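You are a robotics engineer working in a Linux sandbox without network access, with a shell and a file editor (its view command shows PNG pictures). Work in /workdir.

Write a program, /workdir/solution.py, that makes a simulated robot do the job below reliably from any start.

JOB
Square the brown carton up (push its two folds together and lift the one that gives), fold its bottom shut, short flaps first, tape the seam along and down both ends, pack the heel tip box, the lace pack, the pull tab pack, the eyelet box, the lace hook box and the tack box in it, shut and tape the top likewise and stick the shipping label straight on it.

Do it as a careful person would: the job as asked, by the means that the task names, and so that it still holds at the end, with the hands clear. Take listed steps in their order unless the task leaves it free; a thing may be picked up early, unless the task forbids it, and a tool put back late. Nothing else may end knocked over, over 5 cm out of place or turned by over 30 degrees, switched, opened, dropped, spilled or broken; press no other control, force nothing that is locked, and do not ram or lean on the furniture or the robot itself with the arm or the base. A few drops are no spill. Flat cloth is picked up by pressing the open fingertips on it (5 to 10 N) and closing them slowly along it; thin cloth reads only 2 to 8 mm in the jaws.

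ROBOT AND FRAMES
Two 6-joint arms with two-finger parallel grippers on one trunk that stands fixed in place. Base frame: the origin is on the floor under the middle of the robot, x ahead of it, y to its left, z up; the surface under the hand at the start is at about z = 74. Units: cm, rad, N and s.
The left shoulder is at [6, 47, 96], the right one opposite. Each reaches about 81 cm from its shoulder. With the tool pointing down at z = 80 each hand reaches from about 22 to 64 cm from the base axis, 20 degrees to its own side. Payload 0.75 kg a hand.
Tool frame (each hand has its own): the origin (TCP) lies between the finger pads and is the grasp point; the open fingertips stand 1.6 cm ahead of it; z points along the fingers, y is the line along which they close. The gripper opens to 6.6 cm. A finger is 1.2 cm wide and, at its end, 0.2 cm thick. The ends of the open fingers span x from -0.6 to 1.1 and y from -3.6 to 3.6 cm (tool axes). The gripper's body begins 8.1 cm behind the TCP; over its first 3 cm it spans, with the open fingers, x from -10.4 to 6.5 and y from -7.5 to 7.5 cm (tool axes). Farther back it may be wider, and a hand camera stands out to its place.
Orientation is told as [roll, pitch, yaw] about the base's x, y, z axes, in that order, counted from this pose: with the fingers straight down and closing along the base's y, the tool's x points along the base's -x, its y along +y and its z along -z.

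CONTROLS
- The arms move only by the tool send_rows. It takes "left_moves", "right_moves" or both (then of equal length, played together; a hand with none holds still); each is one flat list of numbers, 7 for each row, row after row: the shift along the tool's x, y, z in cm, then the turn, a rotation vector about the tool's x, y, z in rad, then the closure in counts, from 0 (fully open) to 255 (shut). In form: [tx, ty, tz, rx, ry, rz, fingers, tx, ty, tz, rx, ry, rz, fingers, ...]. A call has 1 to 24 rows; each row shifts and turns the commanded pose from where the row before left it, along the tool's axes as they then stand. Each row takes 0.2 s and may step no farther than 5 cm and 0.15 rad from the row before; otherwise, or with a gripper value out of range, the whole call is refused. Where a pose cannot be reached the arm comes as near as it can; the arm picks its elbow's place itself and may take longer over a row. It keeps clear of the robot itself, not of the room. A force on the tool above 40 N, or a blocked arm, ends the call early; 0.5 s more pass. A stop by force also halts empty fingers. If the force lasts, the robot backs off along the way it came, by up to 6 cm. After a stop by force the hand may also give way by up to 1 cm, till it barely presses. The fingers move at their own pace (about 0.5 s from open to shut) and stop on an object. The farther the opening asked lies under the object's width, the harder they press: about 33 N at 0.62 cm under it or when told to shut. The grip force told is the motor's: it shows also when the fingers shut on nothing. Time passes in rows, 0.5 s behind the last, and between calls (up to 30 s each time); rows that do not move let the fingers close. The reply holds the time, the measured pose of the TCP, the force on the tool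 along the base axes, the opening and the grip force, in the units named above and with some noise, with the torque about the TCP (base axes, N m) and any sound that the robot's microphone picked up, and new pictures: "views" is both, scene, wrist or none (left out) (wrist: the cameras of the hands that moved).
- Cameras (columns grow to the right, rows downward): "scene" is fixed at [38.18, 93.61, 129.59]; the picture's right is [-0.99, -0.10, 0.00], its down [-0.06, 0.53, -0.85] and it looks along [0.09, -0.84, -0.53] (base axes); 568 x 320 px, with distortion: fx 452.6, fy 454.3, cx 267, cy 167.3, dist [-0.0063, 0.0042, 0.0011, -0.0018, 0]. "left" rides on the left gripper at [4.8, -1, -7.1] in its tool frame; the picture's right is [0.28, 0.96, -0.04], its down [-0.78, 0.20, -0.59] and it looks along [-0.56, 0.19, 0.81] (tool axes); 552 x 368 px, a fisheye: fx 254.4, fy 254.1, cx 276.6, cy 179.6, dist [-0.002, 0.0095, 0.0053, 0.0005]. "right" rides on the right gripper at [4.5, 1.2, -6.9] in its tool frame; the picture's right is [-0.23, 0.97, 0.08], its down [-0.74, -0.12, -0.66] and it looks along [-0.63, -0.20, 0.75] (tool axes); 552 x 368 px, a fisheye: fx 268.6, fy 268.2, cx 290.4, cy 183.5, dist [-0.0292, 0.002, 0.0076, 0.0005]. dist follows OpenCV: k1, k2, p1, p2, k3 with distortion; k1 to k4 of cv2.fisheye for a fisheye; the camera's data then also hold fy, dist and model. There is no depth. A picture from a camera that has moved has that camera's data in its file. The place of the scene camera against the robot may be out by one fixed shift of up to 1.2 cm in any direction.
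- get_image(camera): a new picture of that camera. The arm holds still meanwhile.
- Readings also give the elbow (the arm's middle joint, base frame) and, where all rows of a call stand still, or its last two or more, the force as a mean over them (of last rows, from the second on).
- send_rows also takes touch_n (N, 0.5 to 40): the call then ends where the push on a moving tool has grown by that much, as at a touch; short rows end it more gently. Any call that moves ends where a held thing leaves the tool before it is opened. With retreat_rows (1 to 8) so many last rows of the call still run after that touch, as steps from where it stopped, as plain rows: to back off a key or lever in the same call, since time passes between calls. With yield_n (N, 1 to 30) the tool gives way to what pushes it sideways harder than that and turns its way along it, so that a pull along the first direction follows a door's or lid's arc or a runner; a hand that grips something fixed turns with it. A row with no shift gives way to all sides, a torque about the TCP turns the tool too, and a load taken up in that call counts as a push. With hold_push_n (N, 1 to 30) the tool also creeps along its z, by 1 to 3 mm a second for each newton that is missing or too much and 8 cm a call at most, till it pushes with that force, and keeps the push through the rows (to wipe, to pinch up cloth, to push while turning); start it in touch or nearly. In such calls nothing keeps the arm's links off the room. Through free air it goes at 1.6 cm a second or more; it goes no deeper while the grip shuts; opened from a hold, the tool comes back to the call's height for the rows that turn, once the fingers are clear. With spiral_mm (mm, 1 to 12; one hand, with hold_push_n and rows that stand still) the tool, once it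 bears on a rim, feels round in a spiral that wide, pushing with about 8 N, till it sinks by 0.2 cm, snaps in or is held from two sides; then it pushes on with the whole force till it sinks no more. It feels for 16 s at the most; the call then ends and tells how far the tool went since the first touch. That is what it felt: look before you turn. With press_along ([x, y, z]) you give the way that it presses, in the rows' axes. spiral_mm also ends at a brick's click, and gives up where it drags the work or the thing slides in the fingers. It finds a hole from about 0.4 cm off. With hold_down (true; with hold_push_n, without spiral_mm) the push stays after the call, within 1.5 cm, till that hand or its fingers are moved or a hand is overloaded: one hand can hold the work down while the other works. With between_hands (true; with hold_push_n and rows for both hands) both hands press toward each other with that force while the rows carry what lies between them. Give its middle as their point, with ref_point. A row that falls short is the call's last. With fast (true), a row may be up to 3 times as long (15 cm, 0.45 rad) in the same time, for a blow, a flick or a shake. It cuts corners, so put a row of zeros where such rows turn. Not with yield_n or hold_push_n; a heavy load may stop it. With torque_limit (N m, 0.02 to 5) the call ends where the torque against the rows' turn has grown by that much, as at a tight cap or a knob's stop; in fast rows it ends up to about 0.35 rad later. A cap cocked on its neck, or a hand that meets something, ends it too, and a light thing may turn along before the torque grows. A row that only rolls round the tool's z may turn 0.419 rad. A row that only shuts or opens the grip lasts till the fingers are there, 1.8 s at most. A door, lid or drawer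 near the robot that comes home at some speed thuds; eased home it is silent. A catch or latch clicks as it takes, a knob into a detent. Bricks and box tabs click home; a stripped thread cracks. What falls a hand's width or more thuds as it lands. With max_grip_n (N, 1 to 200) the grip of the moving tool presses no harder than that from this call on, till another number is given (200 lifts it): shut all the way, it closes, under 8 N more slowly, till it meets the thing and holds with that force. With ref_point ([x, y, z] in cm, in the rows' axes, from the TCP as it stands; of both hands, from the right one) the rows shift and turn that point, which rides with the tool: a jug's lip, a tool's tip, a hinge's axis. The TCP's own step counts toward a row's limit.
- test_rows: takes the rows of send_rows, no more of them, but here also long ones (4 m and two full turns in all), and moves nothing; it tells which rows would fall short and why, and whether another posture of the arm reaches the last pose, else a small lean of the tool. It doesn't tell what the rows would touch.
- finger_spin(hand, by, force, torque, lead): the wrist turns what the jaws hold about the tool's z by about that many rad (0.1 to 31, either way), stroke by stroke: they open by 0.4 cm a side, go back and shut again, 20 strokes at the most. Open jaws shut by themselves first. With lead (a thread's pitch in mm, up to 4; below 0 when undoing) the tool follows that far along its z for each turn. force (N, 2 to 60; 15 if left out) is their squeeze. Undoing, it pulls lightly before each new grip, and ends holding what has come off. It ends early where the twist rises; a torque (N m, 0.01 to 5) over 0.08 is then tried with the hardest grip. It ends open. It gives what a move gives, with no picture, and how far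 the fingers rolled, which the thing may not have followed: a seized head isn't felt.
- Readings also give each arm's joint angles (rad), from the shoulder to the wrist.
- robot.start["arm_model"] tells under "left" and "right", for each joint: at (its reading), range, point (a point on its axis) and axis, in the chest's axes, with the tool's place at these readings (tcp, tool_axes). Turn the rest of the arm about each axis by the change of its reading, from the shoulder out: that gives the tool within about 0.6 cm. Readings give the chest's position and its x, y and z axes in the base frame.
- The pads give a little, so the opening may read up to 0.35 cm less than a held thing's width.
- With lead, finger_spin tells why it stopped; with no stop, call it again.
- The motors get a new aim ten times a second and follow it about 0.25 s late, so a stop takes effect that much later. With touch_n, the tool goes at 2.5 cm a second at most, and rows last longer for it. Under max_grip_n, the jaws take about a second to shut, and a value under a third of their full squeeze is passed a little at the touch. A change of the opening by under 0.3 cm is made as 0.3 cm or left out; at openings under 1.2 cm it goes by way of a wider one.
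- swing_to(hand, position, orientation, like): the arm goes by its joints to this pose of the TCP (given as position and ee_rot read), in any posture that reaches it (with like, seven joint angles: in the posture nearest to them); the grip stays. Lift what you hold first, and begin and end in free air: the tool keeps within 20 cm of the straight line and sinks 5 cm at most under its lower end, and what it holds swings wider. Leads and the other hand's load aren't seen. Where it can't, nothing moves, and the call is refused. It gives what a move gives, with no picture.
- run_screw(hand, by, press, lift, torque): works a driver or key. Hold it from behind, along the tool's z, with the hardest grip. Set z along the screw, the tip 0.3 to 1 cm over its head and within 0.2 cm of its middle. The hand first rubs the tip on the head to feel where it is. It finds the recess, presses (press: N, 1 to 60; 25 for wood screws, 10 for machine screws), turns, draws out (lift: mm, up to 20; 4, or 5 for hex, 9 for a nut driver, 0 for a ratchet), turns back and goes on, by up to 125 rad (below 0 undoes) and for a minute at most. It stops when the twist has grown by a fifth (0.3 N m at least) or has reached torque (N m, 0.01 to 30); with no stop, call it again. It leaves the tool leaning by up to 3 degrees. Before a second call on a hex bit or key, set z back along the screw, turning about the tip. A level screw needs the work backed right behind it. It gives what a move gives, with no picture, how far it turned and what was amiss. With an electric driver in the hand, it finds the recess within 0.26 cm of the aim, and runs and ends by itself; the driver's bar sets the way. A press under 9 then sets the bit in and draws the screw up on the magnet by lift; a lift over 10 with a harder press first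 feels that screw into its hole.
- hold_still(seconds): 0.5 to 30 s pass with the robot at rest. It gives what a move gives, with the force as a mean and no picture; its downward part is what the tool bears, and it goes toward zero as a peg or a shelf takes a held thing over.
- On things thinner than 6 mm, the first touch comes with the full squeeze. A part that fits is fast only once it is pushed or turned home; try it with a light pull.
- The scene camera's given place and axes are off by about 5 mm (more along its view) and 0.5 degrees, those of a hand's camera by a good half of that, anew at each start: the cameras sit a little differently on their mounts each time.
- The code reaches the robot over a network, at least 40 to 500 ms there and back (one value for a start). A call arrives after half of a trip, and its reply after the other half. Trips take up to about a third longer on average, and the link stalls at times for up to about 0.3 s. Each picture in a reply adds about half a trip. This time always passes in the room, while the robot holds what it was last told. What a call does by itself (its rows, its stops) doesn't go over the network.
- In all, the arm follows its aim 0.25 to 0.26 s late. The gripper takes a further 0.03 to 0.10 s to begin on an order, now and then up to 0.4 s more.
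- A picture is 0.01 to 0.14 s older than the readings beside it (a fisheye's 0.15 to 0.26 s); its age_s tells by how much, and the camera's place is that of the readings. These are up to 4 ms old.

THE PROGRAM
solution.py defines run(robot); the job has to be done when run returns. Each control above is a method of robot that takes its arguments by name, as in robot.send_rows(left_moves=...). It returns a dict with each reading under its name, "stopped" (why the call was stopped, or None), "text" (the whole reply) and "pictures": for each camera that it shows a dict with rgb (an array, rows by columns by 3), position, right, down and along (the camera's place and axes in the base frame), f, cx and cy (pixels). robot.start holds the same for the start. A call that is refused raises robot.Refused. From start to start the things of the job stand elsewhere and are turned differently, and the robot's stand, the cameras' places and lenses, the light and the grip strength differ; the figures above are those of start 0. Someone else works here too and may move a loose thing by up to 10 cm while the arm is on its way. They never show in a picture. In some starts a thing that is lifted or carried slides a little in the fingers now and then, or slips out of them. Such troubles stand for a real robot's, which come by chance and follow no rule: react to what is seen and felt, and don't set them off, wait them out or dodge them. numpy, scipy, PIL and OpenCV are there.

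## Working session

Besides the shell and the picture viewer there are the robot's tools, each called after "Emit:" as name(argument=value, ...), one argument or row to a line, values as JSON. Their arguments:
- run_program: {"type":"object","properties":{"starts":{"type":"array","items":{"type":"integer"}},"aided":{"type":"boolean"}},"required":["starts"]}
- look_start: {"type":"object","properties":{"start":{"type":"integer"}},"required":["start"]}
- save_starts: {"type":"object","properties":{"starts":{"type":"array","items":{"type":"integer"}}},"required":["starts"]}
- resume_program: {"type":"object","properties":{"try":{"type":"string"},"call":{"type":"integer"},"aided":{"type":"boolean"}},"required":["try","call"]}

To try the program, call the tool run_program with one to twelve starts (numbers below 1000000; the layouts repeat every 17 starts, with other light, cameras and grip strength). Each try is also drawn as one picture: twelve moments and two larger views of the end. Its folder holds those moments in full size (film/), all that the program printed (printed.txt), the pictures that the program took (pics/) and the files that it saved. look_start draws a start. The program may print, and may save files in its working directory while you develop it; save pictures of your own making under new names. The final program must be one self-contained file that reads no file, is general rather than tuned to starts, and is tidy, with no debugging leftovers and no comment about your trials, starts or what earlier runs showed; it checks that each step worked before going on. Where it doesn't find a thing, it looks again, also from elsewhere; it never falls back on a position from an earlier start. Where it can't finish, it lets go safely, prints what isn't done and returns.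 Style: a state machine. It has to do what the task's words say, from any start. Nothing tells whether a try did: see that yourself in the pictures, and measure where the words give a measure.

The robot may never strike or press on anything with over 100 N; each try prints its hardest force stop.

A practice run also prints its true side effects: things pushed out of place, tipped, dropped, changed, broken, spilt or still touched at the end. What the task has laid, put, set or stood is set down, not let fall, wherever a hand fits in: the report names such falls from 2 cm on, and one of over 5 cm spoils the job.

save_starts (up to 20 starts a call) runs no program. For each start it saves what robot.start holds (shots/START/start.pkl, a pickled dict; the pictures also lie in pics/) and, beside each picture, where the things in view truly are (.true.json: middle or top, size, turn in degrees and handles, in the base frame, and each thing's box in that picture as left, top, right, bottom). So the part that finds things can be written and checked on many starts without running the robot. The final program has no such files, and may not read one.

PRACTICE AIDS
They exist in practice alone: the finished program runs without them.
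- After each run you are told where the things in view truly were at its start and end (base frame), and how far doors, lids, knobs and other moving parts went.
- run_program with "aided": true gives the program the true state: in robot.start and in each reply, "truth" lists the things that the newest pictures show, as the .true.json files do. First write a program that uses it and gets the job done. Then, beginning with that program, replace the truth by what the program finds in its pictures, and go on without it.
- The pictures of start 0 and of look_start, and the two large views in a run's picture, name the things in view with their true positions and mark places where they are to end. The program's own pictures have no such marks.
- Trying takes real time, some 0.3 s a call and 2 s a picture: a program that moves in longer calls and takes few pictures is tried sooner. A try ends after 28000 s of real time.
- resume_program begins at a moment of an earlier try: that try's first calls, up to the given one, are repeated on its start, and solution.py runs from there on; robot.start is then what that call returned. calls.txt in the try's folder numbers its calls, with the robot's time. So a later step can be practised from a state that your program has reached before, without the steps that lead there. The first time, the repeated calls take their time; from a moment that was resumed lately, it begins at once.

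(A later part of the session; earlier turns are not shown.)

```bash
cd /workdir; cat src/d_plan.py src/e_see.py
```

```text
FRAME = [(Pose((-10, 0, 63.3)), (30, 62, 20)), (Pose((6, 47, 88)), (7, 7, 10)), (Pose((6, -47, 88)), (7, 7, 10))]


def ball_gaps(a, ra, b, rb):
    """Least gap between two sets of balls."""
    d = (a ** 2).sum(-1)[..., None] + (b ** 2).sum(-1)[..., None, :] - 2 * a @ np.swapaxes(b, -1, -2)
    return (np.sqrt(np.maximum(d, 0)) - ra[:, None] - rb).min((-1, -2))


class Space:
    """What one arm has to keep clear of: things, the work (which its finger ends and load may touch) and the other arm."""
    LEVER = vec(55, 55, 45, 22, 24, 12)

    def __init__(self, arm, things, work=(), other=None, width=None):
        self.arm, self.other, self.width = arm, other, width
        self.things, self.work = Boxes(list(things) + FRAME), Boxes(work)

    def clearance(self, q):
        c, r = self.arm.balls(q, self.width)
        links = len(Arm.LINK_RADII)
        free = (self.things.distance(c) - r).min(-1)
        body = np.r_[FINGER_ENDS:len(r) - links - 1 - len(self.arm.load), len(r) - links - 1:len(r)]
        free = np.minimum(free, (self.work.distance(c[..., body, :]) - r[body]).min(-1))
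        free = np.minimum(free, ball_gaps(c[..., :-links - 1, :], r[:-links - 1], c[..., 2 - links:, :], r[2 - links:]))
        if self.other is not None:
            free = np.minimum(free, ball_gaps(c, r, *self.other) - 0.5)
        if self.arm.load_up is not None:
            free = np.minimum(free, 12 + 40 * (self.arm.link.sweep(q)[2] @ self.arm.load_up)[..., 2])
        return free

    def rate(self, ways, bias=0.0, margin=2.0):
        """Cost of each way (equally long lists of poses) in its better posture, and the joint angles along it."""
        link = self.arm.link
        q = link.solve(np.array([[a.p for a in way] for way in ways]), np.array([[a.R for a in way] for way in ways]))
        q = np.unwrap(q, axis=2)
        slack = link.slack(q - self.arm.offsets).min(-1)
        bend = np.abs(q[..., 4]).min(-1)
        jump = np.abs(np.diff(q[..., 3], axis=2, prepend=q[..., :1, 3])).max(-1)
        cost = bias + 30 * np.maximum(0.25 - slack, 0) ** 2 + 15 * np.maximum(0.5 - bend, 0) ** 2
        cost = cost + 0.03 * np.abs(q[:, :, 0] - self.arm.goal_q).sum(-1) + 0.1 * (q[:, :, 0, 4] < 0)
        cost += (np.maximum(link.span(q).max(-1) - 54.5, 0) / 2.4) ** 2
        cost[(slack < 0.03) | (bend < 0.17) | (jump > 1.3)] = np.inf
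        usable = np.isfinite(cost)
        if usable.any():
            free = self.clearance(q[usable]).min(-1)
            cost[usable] += 4 * (np.maximum(margin - free, 0) / margin) ** 2 + 20 * np.maximum(-free, 0)
        best, each = cost.argmin(0), np.arange(len(ways))
        return cost[best, each], q[best, each]

    def route(self, start, end, margin=2.0):
        """Postures that lead from start to end through free air."""
        ends = self.clearance(np.array([start, end]))
        span = lambda a, b: np.linalg.norm((a - b) * self.LEVER, axis=-1)

        def reached(a, b):
            line = np.linspace(a, b, int(span(a, b) / 1.2) + 2)
            need = np.minimum(ends[0] + 0.04 * span(line, start), ends[1] + 0.04 * span(line, end)) - 0.15
            blocked = np.flatnonzero(self.clearance(line) < np.minimum(need, margin))
            return (line[max(blocked[0] - 2, 0)], False) if len(blocked) else (b, True)

        def branch(tree, i):
            return [] if i < 0 else branch(tree, tree[1][i]) + [tree[0][i]]

        def grow(tree, toward):
            i = int(span(np.array(tree[0]), toward).argmin())
            q, whole = reached(tree[0][i], toward)
            tree[0].append(q)
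            tree[1].append(i)
            return q, whole

        if reached(start, end)[1]:
            return [end]
        chance = np.random.default_rng(0)
        low = np.maximum(Linkage.LOW + 0.2, (-0.9, -1.2, 0.95, -3, -1.6, -3))
        high = np.minimum(Linkage.HIGH - 0.2, (1.7, 1.0, 2.7, 3, 1.9, 3))
        trees, found = (([start], [-1]), ([end], [-1])), []
        for n in range(900):
            spread = vec(0.4, 0.4, 0.4, 0.6, 0.6, 0.8) * min(0.5 + n / 60, 2.5)
            toward = start + (end - start) * chance.uniform(0, 1) + spread * (chance.normal(size=6) - (0, 0.7, 0.2, 0, 0, 0))
            if grow(trees[1 - n % 2], grow(trees[n % 2], np.clip(toward, low, high))[0])[1]:
                path = branch(trees[0], len(trees[0][0]) - 1) + branch(trees[1], len(trees[1][0]) - 1)[-2::-1]
                found.append(self.shorten(path, lambda a, b: reached(a, b)[1]))
            if len(found) >= 4 or (found and n > 100):
                return min(found, key=lambda path: span(np.array(path[1:]), np.array(path[:-1])).sum())[1:]
        raise Setback("the %s arm finds no free way" % self.arm.side)

    @staticmethod
    def shorten(path, open_between):
        for _ in range(3):
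            i = 1
            while i < len(path) - 1:
                if open_between(path[i - 1], path[i + 1]):
                    del path[i]
                    continue
                nearer = 0.7 * path[i] + 0.15 * (path[i - 1] + path[i + 1])
                if open_between(path[i - 1], nearer) and open_between(nearer, path[i + 1]):
                    path[i] = nearer
                i += 1
        return path


class Plan:
    """A way (a list of poses) for one hand or for each of the two, with the joint angles along it and what it costs."""

    def __init__(self, cost, ways, angles, choice=0, width=6.6):
        self.cost, self.ways, self.angles, self.choice, self.width = cost, ways, angles, choice, width

    def __lt__(self, other):
        return self.cost < other.cost

    def join(self, other, width):
        """This plan played together with one for the other hand."""
        angles = {**self.angles, **other.angles}
        apart = ball_gaps(*(part for arm, q in angles.items() for part in arm.balls(q, width))).min()
        crowding = max(2.5 - apart, 0) ** 2 + 20 * max(0.5 - apart, 0)
        return Plan(self.cost + other.cost + crowding, {**self.ways, **other.ways}, angles, self.choice, width)


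# Tints: red and blue against green, and how far they may stray in strength and in hue.
CARDBOARD, PAPER, GREY = (0.16, -0.28, 0.17, 0.11), (0.01, -0.02, 0.16, 0.12), (-0.02, -0.03, 0.13, 0.1)
RED, TAPE = (0.72, -0.09, 0.36, 0.2), (0.33, -0.57, 0.22, 0.14)
ITEMS = {"heel tip box": ((7.08, 5.06, 3.54), (0.04, -0.68, 0.36, 0.13)), "lace pack": ((8.59, 4.03, 2.52), (-0.46, -0.32, 0.32, 0.12)),
         "pull tab pack": ((7.58, 4.03, 2.23), (0.2, 0.43, 0.3, 0.14)), "eyelet box": ((6.08, 4.56, 3.03), (-0.4, 0.36, 0.36, 0.16)),
         "lace hook box": ((5.56, 4.56, 3.03), PAPER), "tack box": ((5.56, 4.05, 2.83), RED)}


class Eye:
    """What is known of one camera beyond its data: how it truly sits, and its colour cast."""

    def __init__(self, arm=None):
        self.arm = arm
        self.mount = np.zeros(6)
        self.cast = np.zeros(2, np.float32)


class View(Camera):
    """A picture as the program uses it: with the posture it was taken in and what of the robot is in it."""
    COARSE = 4

    def __init__(self, data, eye, arms):
        super().__init__(data)
        self.eye, self.given = eye, self.pose
        if eye.arm:
            self.reading = eye.arm.reading
            self.given = eye.arm.link.frames(self.reading)[2].inv() * self.pose
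        self.place()
        self.colour = cv2.GaussianBlur(self.rgb.astype(np.float32), (0, 0), 0.7)
        self.cover = self.robot_depth(arms)

    def place(self):
        arm, mount = self.eye.arm, self.eye.mount
        self.pose = Pose(self.given.p + mount[:3], turn(mount[3:]) @ self.given.R)
        if arm:
            self.pose = arm.link.frames(self.reading + arm.offsets)[2] * self.pose

    def robot_depth(self, arms):
        """How far the camera sees, on a coarse grid, before it meets the robot or the rim of its lens."""
        grid = np.mgrid[:self.h:self.COARSE, :self.w:self.COARSE][::-1].transpose(1, 2, 0)
        rays = self.rays(grid.reshape(-1, 2))
        depth = np.minimum(Boxes(FRAME).depths(self.pose.p, rays).min(0), 999)
        for arm in arms:
            middles, radii = arm.balls(arm.q, loaded=False)
            away = np.linalg.norm(middles - self.pose.p, axis=1)
            along = rays @ (middles - self.pose.p).T
            hit = (along > 0) & (away ** 2 - along ** 2 < (radii + 0.008 * away) ** 2) & (away > radii + 1.5)
            depth = np.minimum(depth, np.where(hit, along - radii, 999).min(1))
        depth = depth.reshape(grid.shape[:2]) * (cv2.blur(self.colour.max(2), (9, 9))[::self.COARSE, ::self.COARSE] > 9)
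        return cv2.erode(depth.astype(np.float32), np.ones((3, 3)))

    def hide(self, boxes):
        """Leave out what lies behind a thing."""
        grid = np.mgrid[:self.h:self.COARSE, :self.w:self.COARSE][::-1].reshape(2, -1).T
        self.cover = np.minimum(self.cover, boxes.depths(self.pose.p, self.rays(grid)).min(0).reshape(self.cover.shape) + 1.5)

    def shows(self, points, pixels=None):
        """Which of the points are in the picture and not behind the robot."""
        pixels = self.project(points) if pixels is None else pixels
        cell = np.clip((pixels / self.COARSE + 0.5).astype(int), 0, np.subtract(self.cover.shape[::-1], 1))
        line = points - self.pose.p
        away = np.linalg.norm(line, axis=-1)
        inside = (pixels > 1).all(-1) & (pixels < (self.w - 2, self.h - 2)).all(-1) & (line @ self.pose.R[:, 2] > 0.3 * away)
        return inside & (self.cover[cell[..., 1], cell[..., 0]] > away)

    def hues(self, colours):
        """Red and blue against green, as logarithms, without the camera's cast."""
        logs = np.log(colours + 0.1 * colours.max(-1, keepdims=True) + 3)
        return logs[..., ::2] - logs[..., 1:2] - self.eye.cast

    def likeness(self, colours, tint):
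        """How much each colour is like a tint, from 0 to 1."""
        red, blue, along, across = tint
        way = unit((red, blue))
        off = (self.hues(colours) - (red, blue)) @ np.array([way / along, way[::-1] * (1, -1) / across]).T
        like = 1 / (1 + (off ** 2).sum(-1) ** 2)
        return like * np.clip(colours.max(-1) / 60 - 2.9, 0, 1) if tint is PAPER else like

    def edges(self, pixels, normals, outline, reach, tint):
        """Across each contour point, how far out the thing ends in the picture, and how plainly."""
        steps = np.arange(-reach - 3, reach + 3.1, 0.5)
        line = sample(self.colour, pixels[:, None] + normals[:, None] * steps[:, None])
        like = self.likeness(line, tint)
        change = np.linalg.norm(line[:, 8:-4] - line[:, 4:-8], axis=2) / (np.linalg.norm(line[:, 6:-6], axis=2) + 30)
        inner, outer = like[:, :-12], like[:, 12:]
        plain = np.sqrt(change) * inner * (1 - 0.8 * outer * outline[:, None] * (reach > 5 and tint is not GREY))
        at = (plain * (1 - 0.3 * (steps[6:-6] / reach) ** 2)).argmax(1)
        each = np.arange(len(at))
        near = line[each[:, None], at[:, None] + np.arange(13)]
        slope = np.maximum((np.diff(near, axis=1) * (near[:, -1:] - near[:, :1])).sum(2), 0) ** 2
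        return steps[at + 6] + slope @ np.arange(-2.75, 3, 0.5) / (slope.sum(1) + 1e-9), plain[each, at]


class Fit:
    """Adjusts numbers until the contours of the boxes that they describe lie on the edges in the pictures."""
    PLAIN = 0.16

    def __init__(self, views, shape, start, spread, tint, spacing=0.8, slip=1.5):
        self.views, self.shape, self.tint, self.spacing, self.slip = views, shape, tint, spacing, slip
        self.start, self.spread = np.array(start, float), np.array(spread, float)
        self.x = self.start.copy()
        self.shifts = np.zeros((len(views), 2))

    def marks(self, boxes, reach):
        """For each picture the contour points, their normals, the edge pixels found for them and how plain those are."""
        for view, shift in zip(self.views, self.shifts):
            index, local, pixels, normals, behind = boxes.contour(view, self.spacing)
            seen = view.shows(boxes.place(index, local), pixels) & (behind > (1.5 if reach < 6 else 99))
            index, local, pixels, normals = index[seen], local[seen], pixels[seen] + shift, normals[seen]
            out, plain = view.edges(pixels, normals, np.isinf(behind[seen]), reach, self.tint) if seen.any() else np.zeros((2, 0))
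            yield index, local / boxes.half[index], normals, pixels + normals * out[:, None], plain

    def misses(self, x, marks):
        boxes = self.shape(x)
        return np.concatenate([((view.project(boxes.place(index, share * boxes.half[index])) - found) * normals).sum(1)
                               for view, (index, share, normals, found, _) in zip(self.views, marks)])

    def support(self, flap):
        """How well the pictures bear out the contours, and the fluted free edge of one box that is a flap."""
        boxes = self.shape(self.x)
        marks = list(self.marks(boxes, 3))
        plain = np.concatenate([mark[4] for mark in marks])
        total = (np.minimum(plain / self.PLAIN / 2, 1) / (1 + (self.misses(self.x, marks) / 2) ** 4) - 0.75).sum()
        rim = boxes.parts[flap][0](boxes.half[flap] * np.linspace((-0.9, 0, 1), (0.9, 0, 1), 16))
        for view, shift in zip(self.views, self.shifts):
            pixels, sight = view.project(rim), rim - view.pose.p
            seen = view.shows(rim, pixels) & (boxes.depths(view.pose.p, unit(sight)).min(0) > np.linalg.norm(sight, axis=1) - 0.8)
            across = unit(pixels[-1] - pixels[0])[::-1] * (1, -1)
            line = sample(view.colour, (pixels + shift)[:, None] + across * np.arange(-3, 4)[:, None])
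            contrast = np.linalg.norm(np.ptp(line, axis=1), axis=1) / (np.linalg.norm(line.mean(1), axis=1) + 30)
            total += (np.minimum(contrast * view.likeness(line, self.tint).max(1) / 0.15, 2) - 1)[seen].sum()
        return total

    def run(self, *reaches):
        n = len(self.x)
        for reach in reaches:
            marks = list(self.marks(self.shape(self.x), reach))
            miss = self.misses(self.x, marks)
            plain = np.concatenate([mark[4] for mark in marks]) > self.PLAIN
            slopes = np.array([(self.misses(self.x + nudge, marks) - miss) * 100 for nudge in np.diag(self.spread) / 100]).T
            slopes = np.hstack([slopes, block_diag(*(mark[2] * self.slip for mark in marks))])
            was = np.r_[(self.x - self.start) / self.spread, 0 * self.shifts.ravel()]
            step, scale = np.r_[np.zeros(n), self.shifts.ravel() / self.slip], max(0.6, reach / 5)
            for _ in range(8):
                weighted = slopes.T * (plain / (scale ** 2 + (miss + slopes @ step) ** 2) / 4)
                step = np.linalg.solve(weighted @ slopes + np.eye(len(step)), -weighted @ miss - was)
            self.x = self.x + step[:n] * self.spread
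            self.shifts = step[n:].reshape(-1, 2) * self.slip
            self.left = miss + slopes @ step
            self.points = len(miss)
            self.share = (plain & (np.abs(self.left) < 1.5)).sum() / (self.points + 10)
        self.shape(self.x)
        return self


def plan_grid(middle, span, cell, yaw=0.0):
    """A square grid of level points round a middle, its rows along the yaw."""
    steps = np.arange(-round(span / cell), round(span / cell) + 1) * cell
    return Pose(middle, rz(yaw))(np.stack([*np.meshgrid(steps, steps), np.zeros((len(steps),) * 2)], -1))


def plan_view(views, grid, tint):
    """How much each point of a grid has a tint, as a mean over the pictures in which the nearer ones count more."""
    total, weight = 0, 0.02
    for view in views:
        pixels = view.project(grid)
        share = view.shows(grid, pixels) * (40 / np.linalg.norm(grid - view.pose.p, axis=-1)) ** 2
        total, weight = total + share * view.likeness(sample(view.colour, pixels), tint), weight + share
    return (total / weight).astype(np.float32)


def oblong(half, middle=(0, 0)):
    return lambda xy: (np.abs(xy - middle[:2]) - half[:2]).max(-1)


def matches(grid, yaws, size, *layers, count=1):
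    """The best unlike poses, with scores, in which shapes are filled and their rims are not; a layer is (plan, shape, rim)."""
    cell = norm(grid[0, 1] - grid[0, 0])
    yaws = np.radians(yaws)
    scores = np.zeros((len(yaws), *grid.shape[:2]), np.float32)
    for score, yaw in zip(scores, yaws):
        for plan, shape, rim in layers:
            out = shape(plan_grid((0, 0, 0), size, cell, -yaw)[..., :2])
            inside = np.clip(0.5 - out / cell, 0, 1)
            around = np.clip(0.5 - (out - rim) / cell, 0, 1) - inside
            score += cv2.filter2D(plan, -1, np.float32(inside / inside.sum() - around / around.sum()), borderType=cv2.BORDER_REPLICATE)
    found = []
    for _ in range(count):
        k, i, j = np.unravel_index(scores.argmax(), scores.shape)
        found.append((scores[k, i, j], Pose(grid[i, j], rz(yaws[k]))))
        alike = np.abs(wrap(yaws - yaws[k], len(yaws) * (yaws[1] - yaws[0]))) < 0.8
        scores[alike[:, None, None] & (np.linalg.norm(grid - grid[i, j], axis=2) < size / 2)] = -9
    return found


def locate(views, parts, tint, guesses, doubt, reaches=(12, 6, 3, 3), spacing=0.4):
    """The best fit of a level thing from scored guesses, with doubts in x, y, z, yaw and scale: how sure, pose, scale."""
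    found = []
    for score, guess in guesses:
        place = lambda x: Pose(guess.p + x[:3], rz(x[3]) @ guess.R)
        shape = lambda x: Boxes((place(x) * Pose(part.p * x[4], part.R), np.multiply(half, x[4])) for part, half in parts)
        fit = Fit(views, shape, (0, 0, 0, 0, 1), doubt, tint, spacing, 0.8).run(*reaches)
        found.append((fit.share + score / 2 - abs(fit.x[4] - 1), fit.share, place(fit.x), fit.x[4]))
    return max(found, key=lambda entry: entry[0])[1:]


def filled(plan, cells):
    return cv2.morphologyEx(plan, cv2.MORPH_CLOSE, np.ones((cells, cells)))


def find_flat_carton(views, table):
    grid = plan_grid((50, 5, table), 45, 1.0)
    plan = plan_view(views, grid, (*CARDBOARD[:2], 0.22, 0.18))
    score, pose = matches(grid, range(-180, 0, 4), 31, (plan, oblong(((LONG + SHORT) / 2, RIM[FRONT] + FLAP)), 4))[0]
    return score, vec(*pose(-SHORT / 2, 0, 0)[:2], yaw_of(pose), table)


def edge_tint(name):
    """The tint of an item in the shade too."""
    return GREY if ITEMS[name][1] is PAPER else ITEMS[name][1]


def find_item(views, name, half, near, span, tint=None):
    """An item of these half sizes, on the level of a place and within a span of it; its pose is that of its lower face."""
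    grid = plan_grid(near + UP * 2 * half[2], span + 5, 0.2)
    plan = plan_view(views, grid, tint or ITEMS[name][1])
    face, words = (filled(plan, 5), oblong(half), 0.8), (1.5 * (filled(plan, 5) - plan), oblong(half * (0.75, 0.6, 1)), 0.8)
    guesses = [(score, pose.moved(-2 * half * UP)) for score, pose in matches(grid, range(0, 180, 6), 6, face, words, count=4)]
    return locate(views, [(Pose(half * UP), half)], edge_tint(name), guesses, (0.5, 0.5, 0.3, 0.1, 0.03))


def find_gun(views, near, span):
    grid = plan_grid(near + UP * 5, span + 12, 0.4)
    handle = oblong(GUN_RED[0][1], GUN_RED[0][0].p - ROLL_AXLE)
    shape = lambda xy: np.minimum(np.linalg.norm(xy, axis=-1) - HUB, handle(xy))
    guesses = matches(grid, range(0, 360, 6), 21, (plan_view(views, grid, RED), shape, 1.5), count=2)
    return locate(views, GUN_RED, RED, [(score, pose * Pose(-ROLL_AXLE - UP * 2.1)) for score, pose in guesses], (1, 1, 0.3, 0.1, 0.001))


def find_label(views, near, span):
    grid = plan_grid(near, span + 8, 0.3)
    guesses = matches(grid, range(-90, 90, 6), 9, (filled(plan_view(views, grid, PAPER), 7), oblong(LABEL), 1.2), count=3)
    return locate(views, [(Pose(), LABEL)], PAPER, guesses, (1, 1, 0.3, 0.1, 0.005))


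def find_leaflet(views, table, table_tint):
    grid = plan_grid((72, 5, table), 55, 1.0)
    plan = plan_view(views, grid, GREY) - plan_view(views, grid, table_tint)
    guesses = matches(grid, range(-60, 60, 4), 26, (plan / 2, oblong((3, LEAFLET[0][1][1]), vec(3, 0)), 3), count=3)
    return locate(views, LEAFLET, GREY, guesses, (2, 2, 0.2, 0.1, 0.02), (20, 10, 5, 3), 1.5)


def find_board(views, table):
    grid = plan_grid((52, 25, table + BOARD[2] * 2), 45, 0.7)
    load = sum(plan_view(views, grid + UP * 2, ITEMS[name][1]) for name in ("heel tip box", "pull tab pack"))
    guesses = matches(grid, range(0, 180, 6), 20, (filled(plan_view(views, grid, GREY), 11), oblong(BOARD), 2.5), (6 * load, oblong(BOARD), 2.5), count=4)
    return locate(views, [(Pose(-BOARD * UP), BOARD)], GREY, guesses, (1.5, 1.5, 0.2, 0.1, 0.04), (20, 10, 5, 3), 1.0)


def find_table_top(views, carton, table):
    """The tint of the table round the flat carton, and the outline of what has that tint."""
    middle = vec(*carton.middle()[:2], table)
    grid = plan_grid(middle, 70, 1.0)
    ring = grid[np.abs(carton.boxes().distance(grid) - 3) < 1.5][None]
    tint = (*np.median(np.vstack([view.hues(sample(view.colour, view.project(ring)))[view.shows(ring)] for view in views]), 0), 0.2, 0.1)
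    top = cv2.morphologyEx(plan_view(views, grid, tint), cv2.MORPH_OPEN, np.ones((4, 4))) > 0.5
    return tint, cv2.convexHull(np.float32(grid[top][:, :2]))


def calibrate(views, eyes, guess):
    """Find the joints' offsets and the cameras' true places and casts from pictures of the flat carton."""
    def shape(x):
        for eye, numbers in zip(eyes, x[4:].reshape(-1, 12)):
            eye.mount = numbers[:6]
            if eye.arm:
                eye.arm.offsets = numbers[6:]
        for view in views:
            view.place()
        return carton_boxes(lying(*x[:4]), FLAT)

    card = plan_grid(Carton(lying(*guess), FLAT).middle(), 9, 1.0)
    spread = [3, 3, 0.1, 1]
    for eye in eyes:
        hues = np.vstack([view.hues(sample(view.colour, view.project(card)))[view.shows(card)] for view in views if view.eye is eye])
        if len(hues) > 50:
            eye.cast = eye.cast + np.median(hues, 0) - CARDBOARD[:2]
        spread += [*np.repeat((0.25, 0.005) if eye.arm else (0.8, 0.01), 3), 0.03, 0.015, 0.015, 0.05, 0.04, 0.05]
    return Fit(views, shape, np.r_[guess, np.zeros(12 * len(eyes))], spread, CARDBOARD, 1.0, 0.5).run(45, 30, 15, 6, 3, 3)


def fit_carton(views, expected, taped, shift=(0, 0, 0)):
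    """The fit of a carton that is about as expected, and that carton; taped are the ends that are known to be shut."""
    def carton(x):
        seen = Carton(expected.pose, x[3], expected.folds).at(*x[:3])
        seen.upper_folds()[:] = x[4:]
        return seen

    loose = expected.stands() and expected.upper_end() not in taped
    spread = [4, 4, 0.3, 0.02 if taped or expected.corner < 0.2 else 0.25] + [0.3 if loose else 0.02] * 4
    start = np.r_[expected.site() + shift, expected.corner, expected.upper_folds()]
    fit = Fit(views, lambda x: carton(x).boxes(), start, spread, CARDBOARD, 0.8, 1.0).run(50, 35, 20, 10, 6)
    folds = np.radians(np.arange(-32, 108, 4))
    for i, flap in enumerate(expected.upper_parts() if loose else (), 4):
        support = []
        for fit.x[i] in folds:
            support.append(fit.support(flap) - min(((fit.x[i] - start[i]) / 0.2) ** 2, 6))
        fit.x[i] = fit.start[i] = folds[np.argmax(support)]
    return fit.run(5, 3, 3), carton(fit.x)
```

```bash
cd /workdir; cat src/f_work.py
```

```text
class Worker(Body):
    """The arms in the room: what stands where, and planned moves among it."""
    LIMIT = 14

    def __init__(self, robot):
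        super().__init__(robot)
        self.table = 74.0
        self.outline = None
        self.carton = None
        self.things = {}
        self.setbacks = 0

    @staticmethod
    def check(holds, complaint):
        if not holds:
            raise Setback(complaint)

    def other(self, arm):
        return self.right if arm is self.left else self.left

    def space(self, arm, touch=(), without=(), width=None, other=None, extra=()):
        """The room for one arm, with the other one in a posture; the parts of the carton go by their numbers."""
        groups = dict(self.things, extra=extra, table=[(Pose((60, 0, self.table - 10)), (60, 90, 10))])
        groups.update({k: [part] for k, part in enumerate(self.carton.boxes().parts if self.carton else ())})
        named = lambda name, names: name in names or (isinstance(name, int) and "carton" in names)
        parts = lambda touched: [part for name, group in groups.items() for part in group
                                 if not named(name, without) and named(name, touch) == touched]
        return Space(arm, parts(False), parts(True), None if other is None else self.other(arm).balls(other), width)

    def rated(self, arm, ways, bias=0.0, margin=2.0, **room):
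        cost, q = self.space(arm, **room).rate(ways, np.asarray(bias), margin)
        return [Plan(cost[i], {arm: way}, {arm: q[i]}, i, room.get("width")) for i, way in enumerate(ways)]

    def plan(self, arm, ways, bias=0.0, **room):
        """The best of these ways for one hand."""
        return min(self.rated(arm, ways, bias, **room))

    def plan_both(self, ways, bias=0.0, arms=None, **room):
        """The best of these ways for both hands, each a list of pairs of poses."""
        first, second = (self.rated(arm, [[pair[i] for pair in way] for way in ways], np.divide(bias, 2), **room)
                         for i, arm in enumerate(arms or self.arms.values()))
        return self.best_together(zip(first, second), room["width"])

    def plan_each(self, ways, **room):
        """The best way for each hand out of its own, such that the two keep apart."""
        return self.best_together(itertools.product(*(sorted(self.rated(arm, own, **room))[:20] for arm, own in ways.items())), room["width"])

    @staticmethod
    def best_together(pairs, width):
        best = Plan(math.inf, {}, {})
        for first, second in sorted(pairs, key=lambda pair: pair[0].cost + pair[1].cost):
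            if first.cost + second.cost < best.cost:
                best = min(best, first.join(second, width))
        return best

    def begin(self, plan, *grips, pace=4.0):
        """Bring the hands to where a plan begins, and a hand that has no part in it out of the way."""
        if plan.cost > self.LIMIT:
            raise Setback("the hands have no room to work")
        for arm, q in plan.angles.items():
            idle = self.other(arm)
            if idle not in plan.angles and ball_gaps(*arm.balls(q), *idle.balls(idle.goal_q)).min() < 5:
                self.park(idle)
        self.travel({arm: q[0] for arm, q in plan.angles.items()}, *grips, pace=pace)

    def follow(self, plan, first, last=None, **options):
        self.go({arm: way[first:last] for arm, way in plan.ways.items()}, **options)

    def go(self, ways, **options):
        if not self.move(ways, **options):
            raise Setback(self.halt)

    def wait(self, seconds):
        self.take(self.robot.hold_still(seconds=seconds))

    def set_grip(self, arms, grip, **options):
        self.go({arm: [(None, grip), None, None] for arm in arms}, **options)

    def travel(self, goals, *grips, pace=4.0):
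        """Bring arms to their postures through free air, and set their fingers on the way."""
        grips = dict(zip(goals, itertools.cycle(grips or [arm.grip for arm in goals])))

        def route(arm, other):
            space = self.space(arm, width=max(arm.width, 6.6 * (1 - grips[arm] / 255)), other=other)
            return [arm.goal_q] + space.route(arm.goal_q, goals[arm])

        def swept(arm, path):
            middles, radii = arm.balls(np.vstack([np.linspace(a, b, 8) for a, b in zip(path, path[1:])]), 6.6)
            return middles[:, ::2].reshape(-1, 3), np.tile(radii[::2], len(middles))

        def arrives(paths):
            ways = {arm: [(stage, grips[arm]) for q in path[1:] for stage in (q, None)] for arm, path in paths.items()}
            self.go(ways, pace=pace)
            for arm in paths:
                if np.abs(arm.q - goals[arm]).max() > 0.15:
                    self.anchor(arm)
                    raise Setback("the %s arm does not get through" % arm.side)

        room = lambda arm: ball_gaps(*arm.balls(goals[arm]), *self.other(arm).balls(self.other(arm).goal_q))
        order = sorted(goals, key=room, reverse=True)
        if len(goals) == 2:
            paths = {arm: route(arm, None) for arm in goals}
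            if ball_gaps(*swept(self.left, paths[self.left]), *swept(self.right, paths[self.right])) > 5:
                return arrives(paths)
            if room(order[0]) < 2:
                self.park(order[1])
        for arm in order:
            arrives({arm: route(arm, self.other(arm).goal_q)})

    def park(self, *arms):
        self.travel({arm: arm.link.postures(Pose(arm.link.shoulder * (1, 0.9, 1) + (30, 0, 8), aim(0, 90)))[0] for arm in arms})


class Watcher(Worker):
    """Looking: where to look from, and what the pictures tell of the room."""

    def __init__(self, robot):
        super().__init__(robot)
        self.eyes = {"left": Eye(self.left), "right": Eye(self.right), "scene": Eye()}
        self.taped = set()
        self.last_seen = None

    def pictures(self, *names):
        return [View(self.robot.get_image(camera=name)["pictures"][name], self.eyes[name], self.arms.values()) for name in names]

    def glances(self, arm, target, away, dips=(25, 40, 55, 70, 85), other=None):
        """Postures in which the hand's camera has a free view of a place: their costs, angles and lines of sight."""
        s = arm.link.sign
        gaze, eye = axes(vec(-0.27, -0.13 * s, 0.95), x=vec(1, 0, 0)).T, vec(4.65, 1.1 * s, -7)
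        lines = [aim(heading, dip) for dip in dips for heading in np.arange(0, 360, 22 / math.cos(rad(min(dip, 76))))]
        frames = [(line @ rz(roll), away * far) for line in lines for roll in np.arange(10) * math.pi / 5 for far in (0.85, 1, 1.25)]
        sight, far = np.array([R[:, 2] for R, _ in frames]), np.array([d for _, d in frames])
        space = self.space(arm, width=6.6, other=self.other(arm).goal_q if other is None else other)
        cost, q = space.rate([[Pose(target - R[:, 2] * d - R @ gaze @ eye, R @ gaze)] for R, d in frames], 2 * np.abs(far / away - 1), 4.0)
        between = target - sight[:, None] * (far[:, None] * np.linspace(0.2, 1, 6))[..., None]
        cost += 3 * (ball_gaps(between, np.full(6, 3.0), *space.other) < 0)
        return cost, q[:, 0], sight

    def look(self, *wishes):
        """Pictures by the hands' cameras; a wish is (arm, place, about how far from it, about what line of sight)."""
        goals = {}
        for arm, target, away, sight in wishes:
            other = goals.get(self.other(arm), self.other(arm).goal_q * (len(wishes) == 1))
            cost, q, lines = self.glances(arm, np.asarray(target, float), away, other=other)
            cost += 8 * (1 - lines @ unit(sight)) + 0.15 * np.abs(q - arm.goal_q).sum(1)
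            if cost.min() > 25:
                raise Setback("the %s hand finds no place to look from" % arm.side)
            goals[arm] = q[cost.argmin()]
        self.travel(goals, OPEN)
        return self.pictures(*(arm.side for arm in goals))

    def look_round(self, arm, target, count=8):
        """Pictures of a place from postures that are as unlike as can be."""
        self.park(self.other(arm))
        cost, q, _ = self.glances(arm, target, 33, (40, 55, 70, 85))
        q, chosen, views = q[cost < max(2.0, np.sort(cost)[20])], [arm.goal_q], []
        for _ in range(count):
            chosen.append(q[np.min([np.linalg.norm((q - c) * (2, 2, 2, 1, 1.3, 0.6), axis=1) for c in chosen], 0).argmax()])
        del chosen[0]
        while chosen:
            self.travel({arm: chosen.pop(int(np.argmin([np.abs(c - arm.goal_q).sum() for c in chosen])))})
            views += self.pictures(arm.side)
        return views

    def search(self, name, arm, place, away, finder, views=()):
        """Find a thing in the pictures at hand, or else in new ones of a place and from round about it. Gives its pose and scale."""
        views = list(views)
        for x, y in [(0, 0)] * (1 + bool(views)) + [(-1, -1), (1, 1), (-1, 1), (1, -1)]:
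            if views:
                sure, pose, scale = finder(views, 11 + 6 * abs(x))
                print("   search", name, sure, pose.p)
                if sure > 0.45:
                    return pose, scale
            views += self.look((arm, np.add(place, (7 * x, 7 * y, 0)), away * (1 + abs(x) / 4), (0.3 * x, 0.3 * y, -1)))
            views[-1].hide(self.carton.boxes())
        raise Setback("the %s is not to be found" % name)

    def confirm(self, name, arm, pose, parts, tint):
        """Make sure that a thing has not been moved while the hand was on its way to it."""
        sure, seen, _ = locate(self.pictures(arm.side), parts, tint, [(0, pose)], (0.5, 0.5, 0.2, 0.1, 0.001))
        print("   confirm", name, sure, seen.p - pose.p, yaw_of(seen) - yaw_of(pose))
        if sure < 0.25 or norm(seen(parts[0][0].p) - pose(parts[0][0].p)) > 0.7:
            raise Setback("the %s is no longer where it was" % name)

    def see_carton(self, views=()):
        """Find the carton anew, about as it is believed to be or else as it was last seen. Gives the pictures."""
        views, expected = list(views), dict.fromkeys((self.carton, self.last_seen or self.carton))
        for swing in (0, 35):
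            if swing or not views:
                views += self.look(*((arm, self.carton.middle(), 36 + swing / 5, aim(arm.link.sign * (45 + swing), 50 + swing / 2)[:, 2])
                                     for arm in self.arms.values() if not len(arm.load))) + self.pictures("scene")
            shifts = itertools.product((-7, 0, 7), (-7, 0, 7), (-0.35, 0.35)) if swing else [(0, 0, 0)]
            fit, carton, _ = max(((*fit_carton(views, carton, self.taped, shift), carton is not self.carton) for shift in shifts for carton in expected),
                                 key=lambda found: found[0].share - 0.12 * found[2])
            print("   carton share %.2f" % fit.share)
            if fit.share > (0.45 if swing else 0.6):
                self.carton = self.last_seen = carton
                return views
        raise Setback("the carton is not to be made out")

    def confirm_carton(self):
        """Make sure that the carton has not been moved while the hands were on their way."""
        for names in (["scene"], SIDES):
            fit = Fit(self.pictures(*names), lambda x: self.carton.at(*x).boxes(), self.carton.site(), (0.2, 0.2, 0.02), CARDBOARD, slip=0.7)
            print("   confirm carton", fit.run(5, 3).share, fit.points)
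            if fit.share > 0.45:
                return
        raise Setback("the carton is no longer where it was")
```

```bash
cd /workdir; cat src/g_fold.py
```

```text
class Mover(Watcher):
    """Bringing the carton to a place where the hands have room for the next step."""
    FLAT_SITE, FOLDING_SITE, PACKING_SITE, TAPING_SITE = (41, -2, -90), (43, 0, -90), (41, 8, -78), (42, -10, -35)

    def cost_at(self, carton, planners):
        was, self.carton, cost = self.carton, carton, 0.0
        for planner in planners:
            cost += planner().cost if cost < self.LIMIT else 0
        self.carton = was
        return cost

    def leeway(self, carton):
        """How far a carton is from the nearest thing, or from hanging too far over the table's edge."""
        boxes = carton.boxes()
        spots = np.array(list(itertools.product(np.linspace(-1, 1, 9), [0], np.linspace(-1, 1, 4))))
        points = boxes.p[:, None] + np.einsum("bij,bcj->bci", boxes.R, spots * boxes.half[:, None])
        inside = min(cv2.pointPolygonTest(self.outline, (x, y), True) for x, y, _ in boxes.corners()[:4, [0, 1]].reshape(-1, 3))
        return min(Boxes(sum(self.things.values(), [])).distance(points).min(), inside + 2.5)

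    def plan_shift(self, there):
        stages = [self.carton.toward(there, s) for s in np.linspace(0, 1, 5)]
        if not there.stands():
            return self.plan_drag(stages)
        upright = [k for k in range(4) if abs(there.upper_folds()[k]) < 0.25]
        if self.carton.corner != there.corner:
            return self.plan_each({arm: self.pinches(stages, [self.carton.short_toward(arm)], [0]) for arm in self.arms.values()},
                                  without=["carton"], width=4)
        if FRONT in upright or BACK in upright:
            ways = self.pinches(stages, [k for k in upright if k in (FRONT, BACK)], (-8, -4, 0, 4, 8))
            bias = [3 * (1 + way[1].R[2, 2]) + 0.05 * norm(way[1].p - self.carton.middle()) - 0.6 for way in ways]
            return min(self.plan(arm, ways, bias, without=["carton"], width=4) for arm in self.arms.values())
        return self.plan_carry(stages)

    def plan_drag(self, stages):
        """Both hands press on the flat carton."""
        frames = [Pose((*carton.middle()[:2], self.table + 2 * CARD + above), rz(wrap(yaw_of(carton.pose) + SQUARE, math.pi)))
                  for carton, above in [(stages[0], 5)] + [(carton, -0.9) for carton in stages] + [(stages[-1], 5)]]
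        ways = {arm: [[frame * tips((x, -arm.link.sign * y, 0), aim(arm.link.sign * heading, 79), 0.25) for frame in frames]
                      for x in (0, -8) for y in (12, 17) for heading in (90, 45)] for arm in self.arms.values()}
        return self.plan_each(ways, bias=np.repeat((0, 1), 4), touch=["table"], without=["carton"], width=6.6)

    @staticmethod
    def pinches(stages, flaps, places):
        """Ways for a hand that comes from above round an upright flap."""
        stages = [(stages[0], 6)] + [(carton, 0) for carton in stages] + [(stages[-1], 6)]
        return [[carton.crease(k, carton.upper_folds()[k]) * tips((along, 0, FLAP - 3.3 + above), ry(rad(180 + tilt)) @ rz(rad(spin)))
                 for carton, above in stages] for k in flaps for along in places for tilt in range(-45, 46, 15) for spin in (0, 180)]

    def plan_carry(self, stages):
        """Both open hands astride two opposite upright edges."""
        def hands(carton, loose, dip, spin, diagonal):
            frame = Pose((*carton.middle()[:2], max(carton.middle()[2] - 1, self.table + 6)), rz(yaw_of(carton.pose) + half_turn))
            headings = [90 + 90 * s - 45 * diagonal for s in (-1, 1)]
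            return tuple(frame * tips((s * (LONG / 2 + CARD), -s * diagonal * (SHORT / 2 + CARD), 0), aim(heading, dip, spin), 0.25)
                         .moved(rz(rad(heading))[:, 0] * (3.3 - loose)) for s, heading in zip((-1, 1), headings))

        half_turn = math.pi * (stages[2].pose.R[1, 0] > 0)
        ways = [[hands(stages[0], 6, *hold)] + [hands(carton, -0.6, *hold) for carton in stages] + [hands(stages[-1], 6, *hold)]
                for hold in itertools.product((15, 30, 45), (0, 180), (1, -1))]
        return self.plan_both(ways, without=["carton"], width=6.6)

    def bring_to_site(self, usual, *planners, corner=None):
        """Move the carton, if that serves the steps to come or it has to be given another corner. Tells whether it was moved."""
        here, shape = self.carton, Carton(self.carton.pose, corner or self.carton.corner, self.carton.folds)
        middle, spread = vec(*usual[:2], yaw_of(here.pose) + wrap(rad(usual[2]) - yaw_of(here.pose), math.pi)), vec(10, 12, 0.5)
        strays = np.random.default_rng(0).uniform(-1.7, 1.7, (5000, 3))
        least, best, tried = math.inf if corner else self.cost_at(here, planners) - 1, None, np.full((1, 3), 9.0)
        needed = min(0.3, self.leeway(here) - 0.5)
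        for spacing, stray in itertools.product((0.6, 0.3, 0.1), [np.zeros(3)] + sorted(strays, key=norm)):
            if stray @ stray + 0.7 + len(tried) / 25 > least or len(tried) > 200 or np.linalg.norm(tried - stray, axis=1).min() < spacing:
                continue
            there = shape.at(*middle + stray * spread)
            if self.leeway(there) > 0.5 and all(self.leeway(here.toward(there, s)) > needed for s in (0.5, 0.25, 0.75)):
                tried = np.vstack([tried, stray])
                cost = stray @ stray + max(2 - self.leeway(there), 0) ** 2 + self.cost_at(there, planners)
                plan = self.plan_shift(there) if cost < least else None
                if plan and plan.cost < self.LIMIT and cost + plan.cost / 2 < least:
                    least, best = cost + plan.cost / 2, (plan, there)
        print("   site", len(tried), least)
        if best:
            self.shift(*best)
        return bool(best)

    def shift(self, plan, there):
        pinched = plan.width < 6
        self.begin(plan, gap(plan.width))
        self.confirm_carton()
        self.follow(plan, 1, 2, pace=1.2)
        self.set_grip(plan.ways, SHUT if pinched else OPEN)
        self.carton = there
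        self.follow(plan, 2, -1, pace=0.9)
        self.set_grip(plan.ways, gap(plan.width))
        self.follow(plan, -1, pace=1.2)
        self.see_carton()


def wall_hold(frame, span, dips=(0, 0)):
    """Both hands with the open fingertips on two walls; the frame has x from the first one to the second, z along the tips."""
    hands = []
    for side, dip in zip((-1, 1), dips):
        R = axes(vec(-side * math.cos(rad(dip)), -math.sin(rad(dip)), 0), y=vec(0, 0, side))
        hands.append(frame * tips((side * span / 2, 0, 0), R, -0.25))
    return tuple(hands)


class Folder(Mover):
    """Opening, turning and folding the carton."""
    RISING = ((20, 0, 68, 0, 2.6), (35, 0, 66, 0, 1.9), (50, 0.25, 58, 0, 1.4), (65, 0.7, 50, 0, 1.2), (80, 1, 42, 0.5, 1.0), (94, 1, 37, 1.3, 0.8))
    BENDING = ((104, 1.1, 0.7), (116, 0.6, 0.5), (126, 0.2, 0.3), (134, 0, 0.2), (130, 0, 0.2), (110, 0, 0.2), (100, -0.5, 0), (85, -4, 0))
    CREASING = ((0, 4), (0, 1), (20, 0), (40, 0), (60, 0), (80, 0), (95, 0), (103, 0), (80, 0), (55, 1), (40, 4))

    def along_carton(self):
        """The arm at the carton's left wall and the one at its right wall."""
        return (self.left, self.right)[::1 if self.carton.pose.R[1, 0] < 0 else -1]

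    def opened(self, skid):
        return Carton(self.carton.pose * Pose((skid, 0, 0)), rad(80))

    def at_folds(self, finger, corner, foot=0.0, deep=0.0, push=0.0, lifts=(-0.25, 0.0), dip=68):
        """One hand as a stop at the fold that stays down, and one astride the fold that gives, a finger (1 or -1) so deep under it."""
        site = Pose((*self.carton.pose(-LONG / 2, SHORT / 2, 0)[:2], self.table), rz(yaw_of(self.carton.pose)))
        c, s = math.cos(rad(corner)), math.sin(rad(corner))
        fold = vec(foot + LONG + (SHORT - deep) * c + CARD * s - push, 0, CARD + (SHORT - deep) * s - CARD * c + lifts[1])
        return (site * tips((foot, 0, CARD + lifts[0]), aim(0, dip), -0.25),
                site * tips(fold, aim(180, np.interp(corner, (90, 140), (70, 52)), -90 * finger), 0.25, 3.3 * finger))

    def plan_opening(self):
        """The carton skids toward the lifting hand as it opens; the cost takes in standing it up from there."""
        plans = []
        for finger, skid in itertools.product((-1, 1), (8, 13)):
            hands = lambda *stage, **more: self.at_folds(finger, *stage, **more)
            way = [hands(2, -1, 0, -1.6, (7, 7)), hands(0, -1, 0, -1.6, (-0.25, -0.5))]
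            way += [hands(corner, share * skid, deep, push, (0.5 if share else 0, 0), dip) for corner, share, dip, deep, push in self.RISING]
            way += [(hands(0, skid - back, lifts=(lift, 0), dip=44)[0], way[-1][1]) for back, lift in ((4, 6), (22, 20))]
            way += [(way[-1][0], hands(corner, skid, deep, push)[1]) for corner, deep, push in self.BENDING]
            plan = self.plan_both([way], 0.2 * (finger + 1) + 0.1 * (skid - 8), self.along_carton(),
                                  touch=["board"], without=["carton", "table"], width=6.6, margin=1.5)
            plan.choice = finger, skid
            plan.cost += self.cost_at(self.opened(skid), [self.plan_standing] * int(plan.cost < self.LIMIT))
            plans.append(plan)
        return min(plans)

    def open_up(self):
        """Push the folds together, lift the one that gives, and bend the creases past square so that they stay."""
        plan, flat = self.plan_opening(), self.carton
        finger, skid = plan.choice
        stop, lifter = arms = self.along_carton()
        squeeze = lambda: (lifter.pose.p - lifter.goal.p - stop.pose.p + stop.goal.p) @ flat.pose.R[:, 0]
        play = lambda pairs, pace: self.go(dict(zip(arms, map(list, zip(*pairs)))), pace=pace)
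        self.begin(plan, OPEN)
        self.confirm_carton()
        self.follow(plan, 1, 2, pace=1.2)
        low = stop.pose(-0.25, 0, TIP)[2] - self.table - CARD
        high = lifter.pose(0.25, 3.3 * finger, TIP)[2] - self.table + (1.0, 1.1, 0.85)[self.setbacks % 3]
        pinch = lambda push, lift=0, foot=0, off=0: self.at_folds(finger, 0, foot, 0, push, (low + off, high + lift))
        play([pinch(-1.6, 0, -1, 0.3), pinch(-0.7, off=0.1), pinch(-0.7)], 1.2)
        self.settle(lifter, within=0.1)
        play([pinch(2.8), pinch(2.9, 2.5)], 0.4)
        print("   pinch", low, high, squeeze())
        self.check(squeeze() > 1.5, "a hand has slipped off its fold")
        rising = list(zip(*plan.ways.values()))[2:4]
        play(rising, 0.5)
        print("   given", squeeze())
        if not 0.7 < squeeze() < 2.8:
            play([rising[0], pinch(1, 2.5)], 1.2)
            raise Setback("the fold does not give")
        self.carton = self.opened(skid)
        self.follow(plan, 4, 8, pace=1.2)
        self.follow(plan, 8, 10)
        self.follow(plan, 10, 14, pace=1.2)
        self.wait(5)
        self.follow(plan, 14, pace=1.2)
        self.see_carton()

    def plan_standing(self):
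        """The open tube is squeezed between its short walls till its corners stop, and tipped onto its top flaps."""
        tube = self.carton
        site = Pose((*tube.middle()[:2], self.table), rz(yaw_of(tube.pose)))

        def hold(corner, slant, dips=(5, 5), loose=0.0, lift=0.0, tipped=0.0):
            offset = np.interp(corner, (120, 135), (10.5, 14))
            line = rz(rad(slant))[:2, :2] @ (LONG * math.sin(rad(corner)) + 2 * CARD + loose, offset + LONG * math.cos(rad(corner)))
            tilt = math.degrees(math.atan2(line[1], line[0]))
            z = RIM[FRONT] + FLAP if tipped else LONG / 2 * math.sin(rad(corner - 90 - slant)) + SHORT / 2 * math.cos(rad(slant))
            frame = Pose(site(0, 0, z + lift), site.R @ rx((1 - tipped) * SQUARE) @ rz(rad(tilt)))
            return wall_hold(frame, norm(line), (dips[0] + tilt, dips[1] - tilt))

        now = math.degrees(tube.corner)
        way = [hold(now, now - 90, (32, 20), loose, lift) for loose, lift in ((8, 8), (3, 0), (0, 0))]
        way += [hold(90, 0, (30, 20)), hold(100, 8, (28, 20)), hold(115, 8, (20, 15)), hold(128, 8, (10, 10)), hold(135, 8)]
        way += [hold(135, 8, lift=lift, tipped=s) for s, lift in ((0.05, 7), (0.3, 10), (0.5, 10), (0.75, 7.5), (1, 2.5), (1, 0))]
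        way += [hold(c, slant, (5, 5), loose, lift, 1) for c, slant, loose, lift in ((115, 0, 0, 0), (100, -8, 0, 0), (90, -12, 2, 0), (90, -12, 8, 5))]
        return self.plan_both([way], arms=self.along_carton(), touch=["table"], without=["carton"], width=6.6, margin=1.5)

    def stand_up(self):
        plan, tube = self.plan_standing(), self.carton
        self.begin(plan, OPEN)
        self.confirm_carton()
        self.follow(plan, 1, 8, pace=0.7)
        self.follow(plan, 8, 13, pace=1.5)
        self.carton = Carton(standing(self.table, BOTTOM), rad(100)).at(*(tube.middle() - 3 * tube.pose.R[:, 2])[:2], yaw_of(tube.pose) - rad(18))
        self.follow(plan, 13, pace=0.8)
        self.see_carton()

    def on_flap(self, k, fold, dip, spin, off=0.0, skew=0.0, reach=6.0, along=0.0):
        """The fingertips on the outer face of an upper flap."""
        out = self.carton.crease(k).R[:, 1]
        return tips(self.carton.crease(k, rad(fold))(along, CARD / 2 + off, reach),
                    aim(math.degrees(math.atan2(-out[1], -out[0])) + skew, dip, spin), 0.25)

    def overfold(self):
        """How far the short flaps are bent in so that they stay down; the goods leave less room for it."""
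        return 142 if self.carton.upper_end() == BOTTOM else 122

    def plan_short(self):
        stages = [(0, 4), (0, 1)] + [(fold, 0) for fold in np.linspace(15, self.overfold(), 8)]
        ways = {arm: [[self.on_flap(self.carton.short_toward(arm), fold, np.interp(fold, (0, 130), (40, dip)), spin, off, skew, 5.6) for fold, off in stages]
                      for dip in (65, 75, 85) for spin in (0, 180) for skew in (0, -12, 12)] for arm in self.arms.values()}
        for way in sum(ways.values(), []):
            way.append(way[-1].ahead(-15))
        return self.plan_each(ways, touch=["carton"], without=self.carton.upper_parts()[1::2], width=6.6, margin=1.0)

    def fold_short(self):
        plan = self.plan_short()
        self.begin(plan, OPEN)
        self.confirm_carton()
        self.follow(plan, 1, -1, pace=1.0)
        self.carton.upper_folds()[1::2] = rad(0.6 * self.overfold())
        self.wait(10)
        self.follow(plan, -1)
        self.see_carton()

    def pushes(self, k, stages, places):
        return [[self.on_flap(k, fold, np.interp(fold, (0, 90), dips), spin, off, skew, along=along) for fold, off in stages]
                for dips in ((15, 40), (25, 60)) for spin in (0, 90, 180, 270) for skew in (-50, -25, 0, 25, 50) for along in places]

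    def plan_tuck(self):
        """One hand holds both short flaps down while the other folds a long flap over them."""
        carton, plans = self.carton, []
        for holder, k in itertools.product(self.arms.values(), (FRONT, BACK)):
            lid = Pose(carton.lid().p, axes(UP, y=-carton.crease(k).R[:, 1]))
            sweep = [(carton.crease(k, rad(fold)).ahead(FLAP / 2), (LONG / 2, CARD / 2, FLAP / 2)) for fold in range(0, 91, 15)]
            wedges = [[lid * tips((0, y, z), aim(-90, dip, spin + twist), 0.25) for z in (11, 4, -2)]
                      for y in (2.8, 3.5, 4.2) for dip in (84, 90, 96) for spin in (0, 180) for twist in (0, -10, 10)]
            hold = self.plan(holder, wedges, margin=1.2, without=carton.upper_parts()[1::2], width=6.6, extra=sweep)
            if hold.cost < self.LIMIT:
                push = self.plan(self.other(holder), self.pushes(k, self.CREASING, (-7, 7)), touch=["carton"], without=carton.upper_parts(),
                                 width=0, other=hold.angles[holder][-1])
                hold = Plan(hold.cost + push.cost, {**hold.ways, **push.ways}, {**hold.angles, **push.angles}, k)
            plans.append(hold)
        return min(plans)

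    def tuck(self):
        plan = self.plan_tuck()
        self.begin(plan, OPEN, SHUT)
        self.confirm_carton()
        (holder, wedge), (folder, push) = plan.ways.items()
        self.go({holder: wedge[1:]}, pace=1.2)
        self.go({folder: push[1:-3]}, pace=0.8)
        self.carton.upper_folds()[[LEFT, RIGHT, plan.choice]] = np.radians((87, 87, 52))
        self.wait(8)
        self.go({holder: wedge[1::-1]})
        self.go({folder: push[-3:]})
        self.see_carton()

    def plan_long(self):
        """Both long flaps are pressed down; one that has been folded before goes ahead and steadies the carton."""
        ways = {}
        for arm in self.arms.values():
            k = self.carton.facing(0, arm.link.sign)
            ahead = self.carton.upper_folds()[k] > 0.5
            stages = ((35, 4), (50, 0), (75, 0)) + ((103, 0),) * 8 + self.CREASING[-3:] if ahead else self.CREASING[:1] * 3 + self.CREASING
            ways[arm] = self.pushes(k, stages, [0])
        slant = [abs(skew) / 50 + 0.6 * (spin % 180 > 0) for _ in range(2) for spin in (0, 90, 180, 270) for skew in (-50, -25, 0, 25, 50)]
        return self.plan_each(ways, bias=slant, touch=["carton"], without=self.carton.upper_parts(), width=1.5)

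    def fold_long(self):
        plan = self.plan_long()
        self.begin(plan, gap(1.5))
        self.confirm_carton()
        self.follow(plan, 1, -3, pace=1.0)
        self.carton.upper_folds()[:] = np.radians((53, 88, 53, 88))
        self.wait(8)
        self.follow(plan, -3)
        self.see_carton()

    def plan_turning(self):
        """Both hands press on the short walls and turn the carton about its long axis."""
        first = Pose(self.carton.middle() - UP * 2, rz(wrap(yaw_of(self.carton.pose) + SQUARE, math.pi) - SQUARE))
        profile = first.inv()(self.carton.boxes().corners().reshape(-1, 3))

        def hands(spin, way, angle, loose, lift):
            R = rx(rad(angle * way))
            frame = Pose((*first.p[:2], self.table + lift - (profile @ R[2]).min()), first.R @ R)
            lean = ry(rad(np.interp(angle, (45, 170), (-6, 10))))
            return tuple(frame * tips((s * (LONG / 2 + CARD + loose), 0, 0), aim(90 + 90 * s, 0, s * way * spin) @ lean) for s in (-1, 1))

        stages = [(0, 4, 0), (0, 0.5, 0), (0, -0.9, 0)] + [(angle, -0.9, 2.3) for angle in (0, 20, 45, 70, 90, 120, 150, 180)]
        stages += [(180, -0.9, 0), (180, 1, 0), (180, 4, 2)]
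        ways = [[hands(spin, way, *stage) for stage in stages] for spin in (135, 150, 165) for way in (1, -1)]
        return self.plan_both(ways, without=["carton"], width=6.6, margin=1.5)

    def turn_over(self):
        plan, was = self.plan_turning(), self.carton
        self.begin(plan, OPEN)
        self.confirm_carton()
        self.follow(plan, 1, 3, pace=1.0)
        self.follow(plan, 3, -2, pace=1.0)
        self.carton = Carton(standing(self.table, TOP), SQUARE, was.folds).at(*was.site())
        self.follow(plan, -2, pace=1.0)
        self.see_carton()
```

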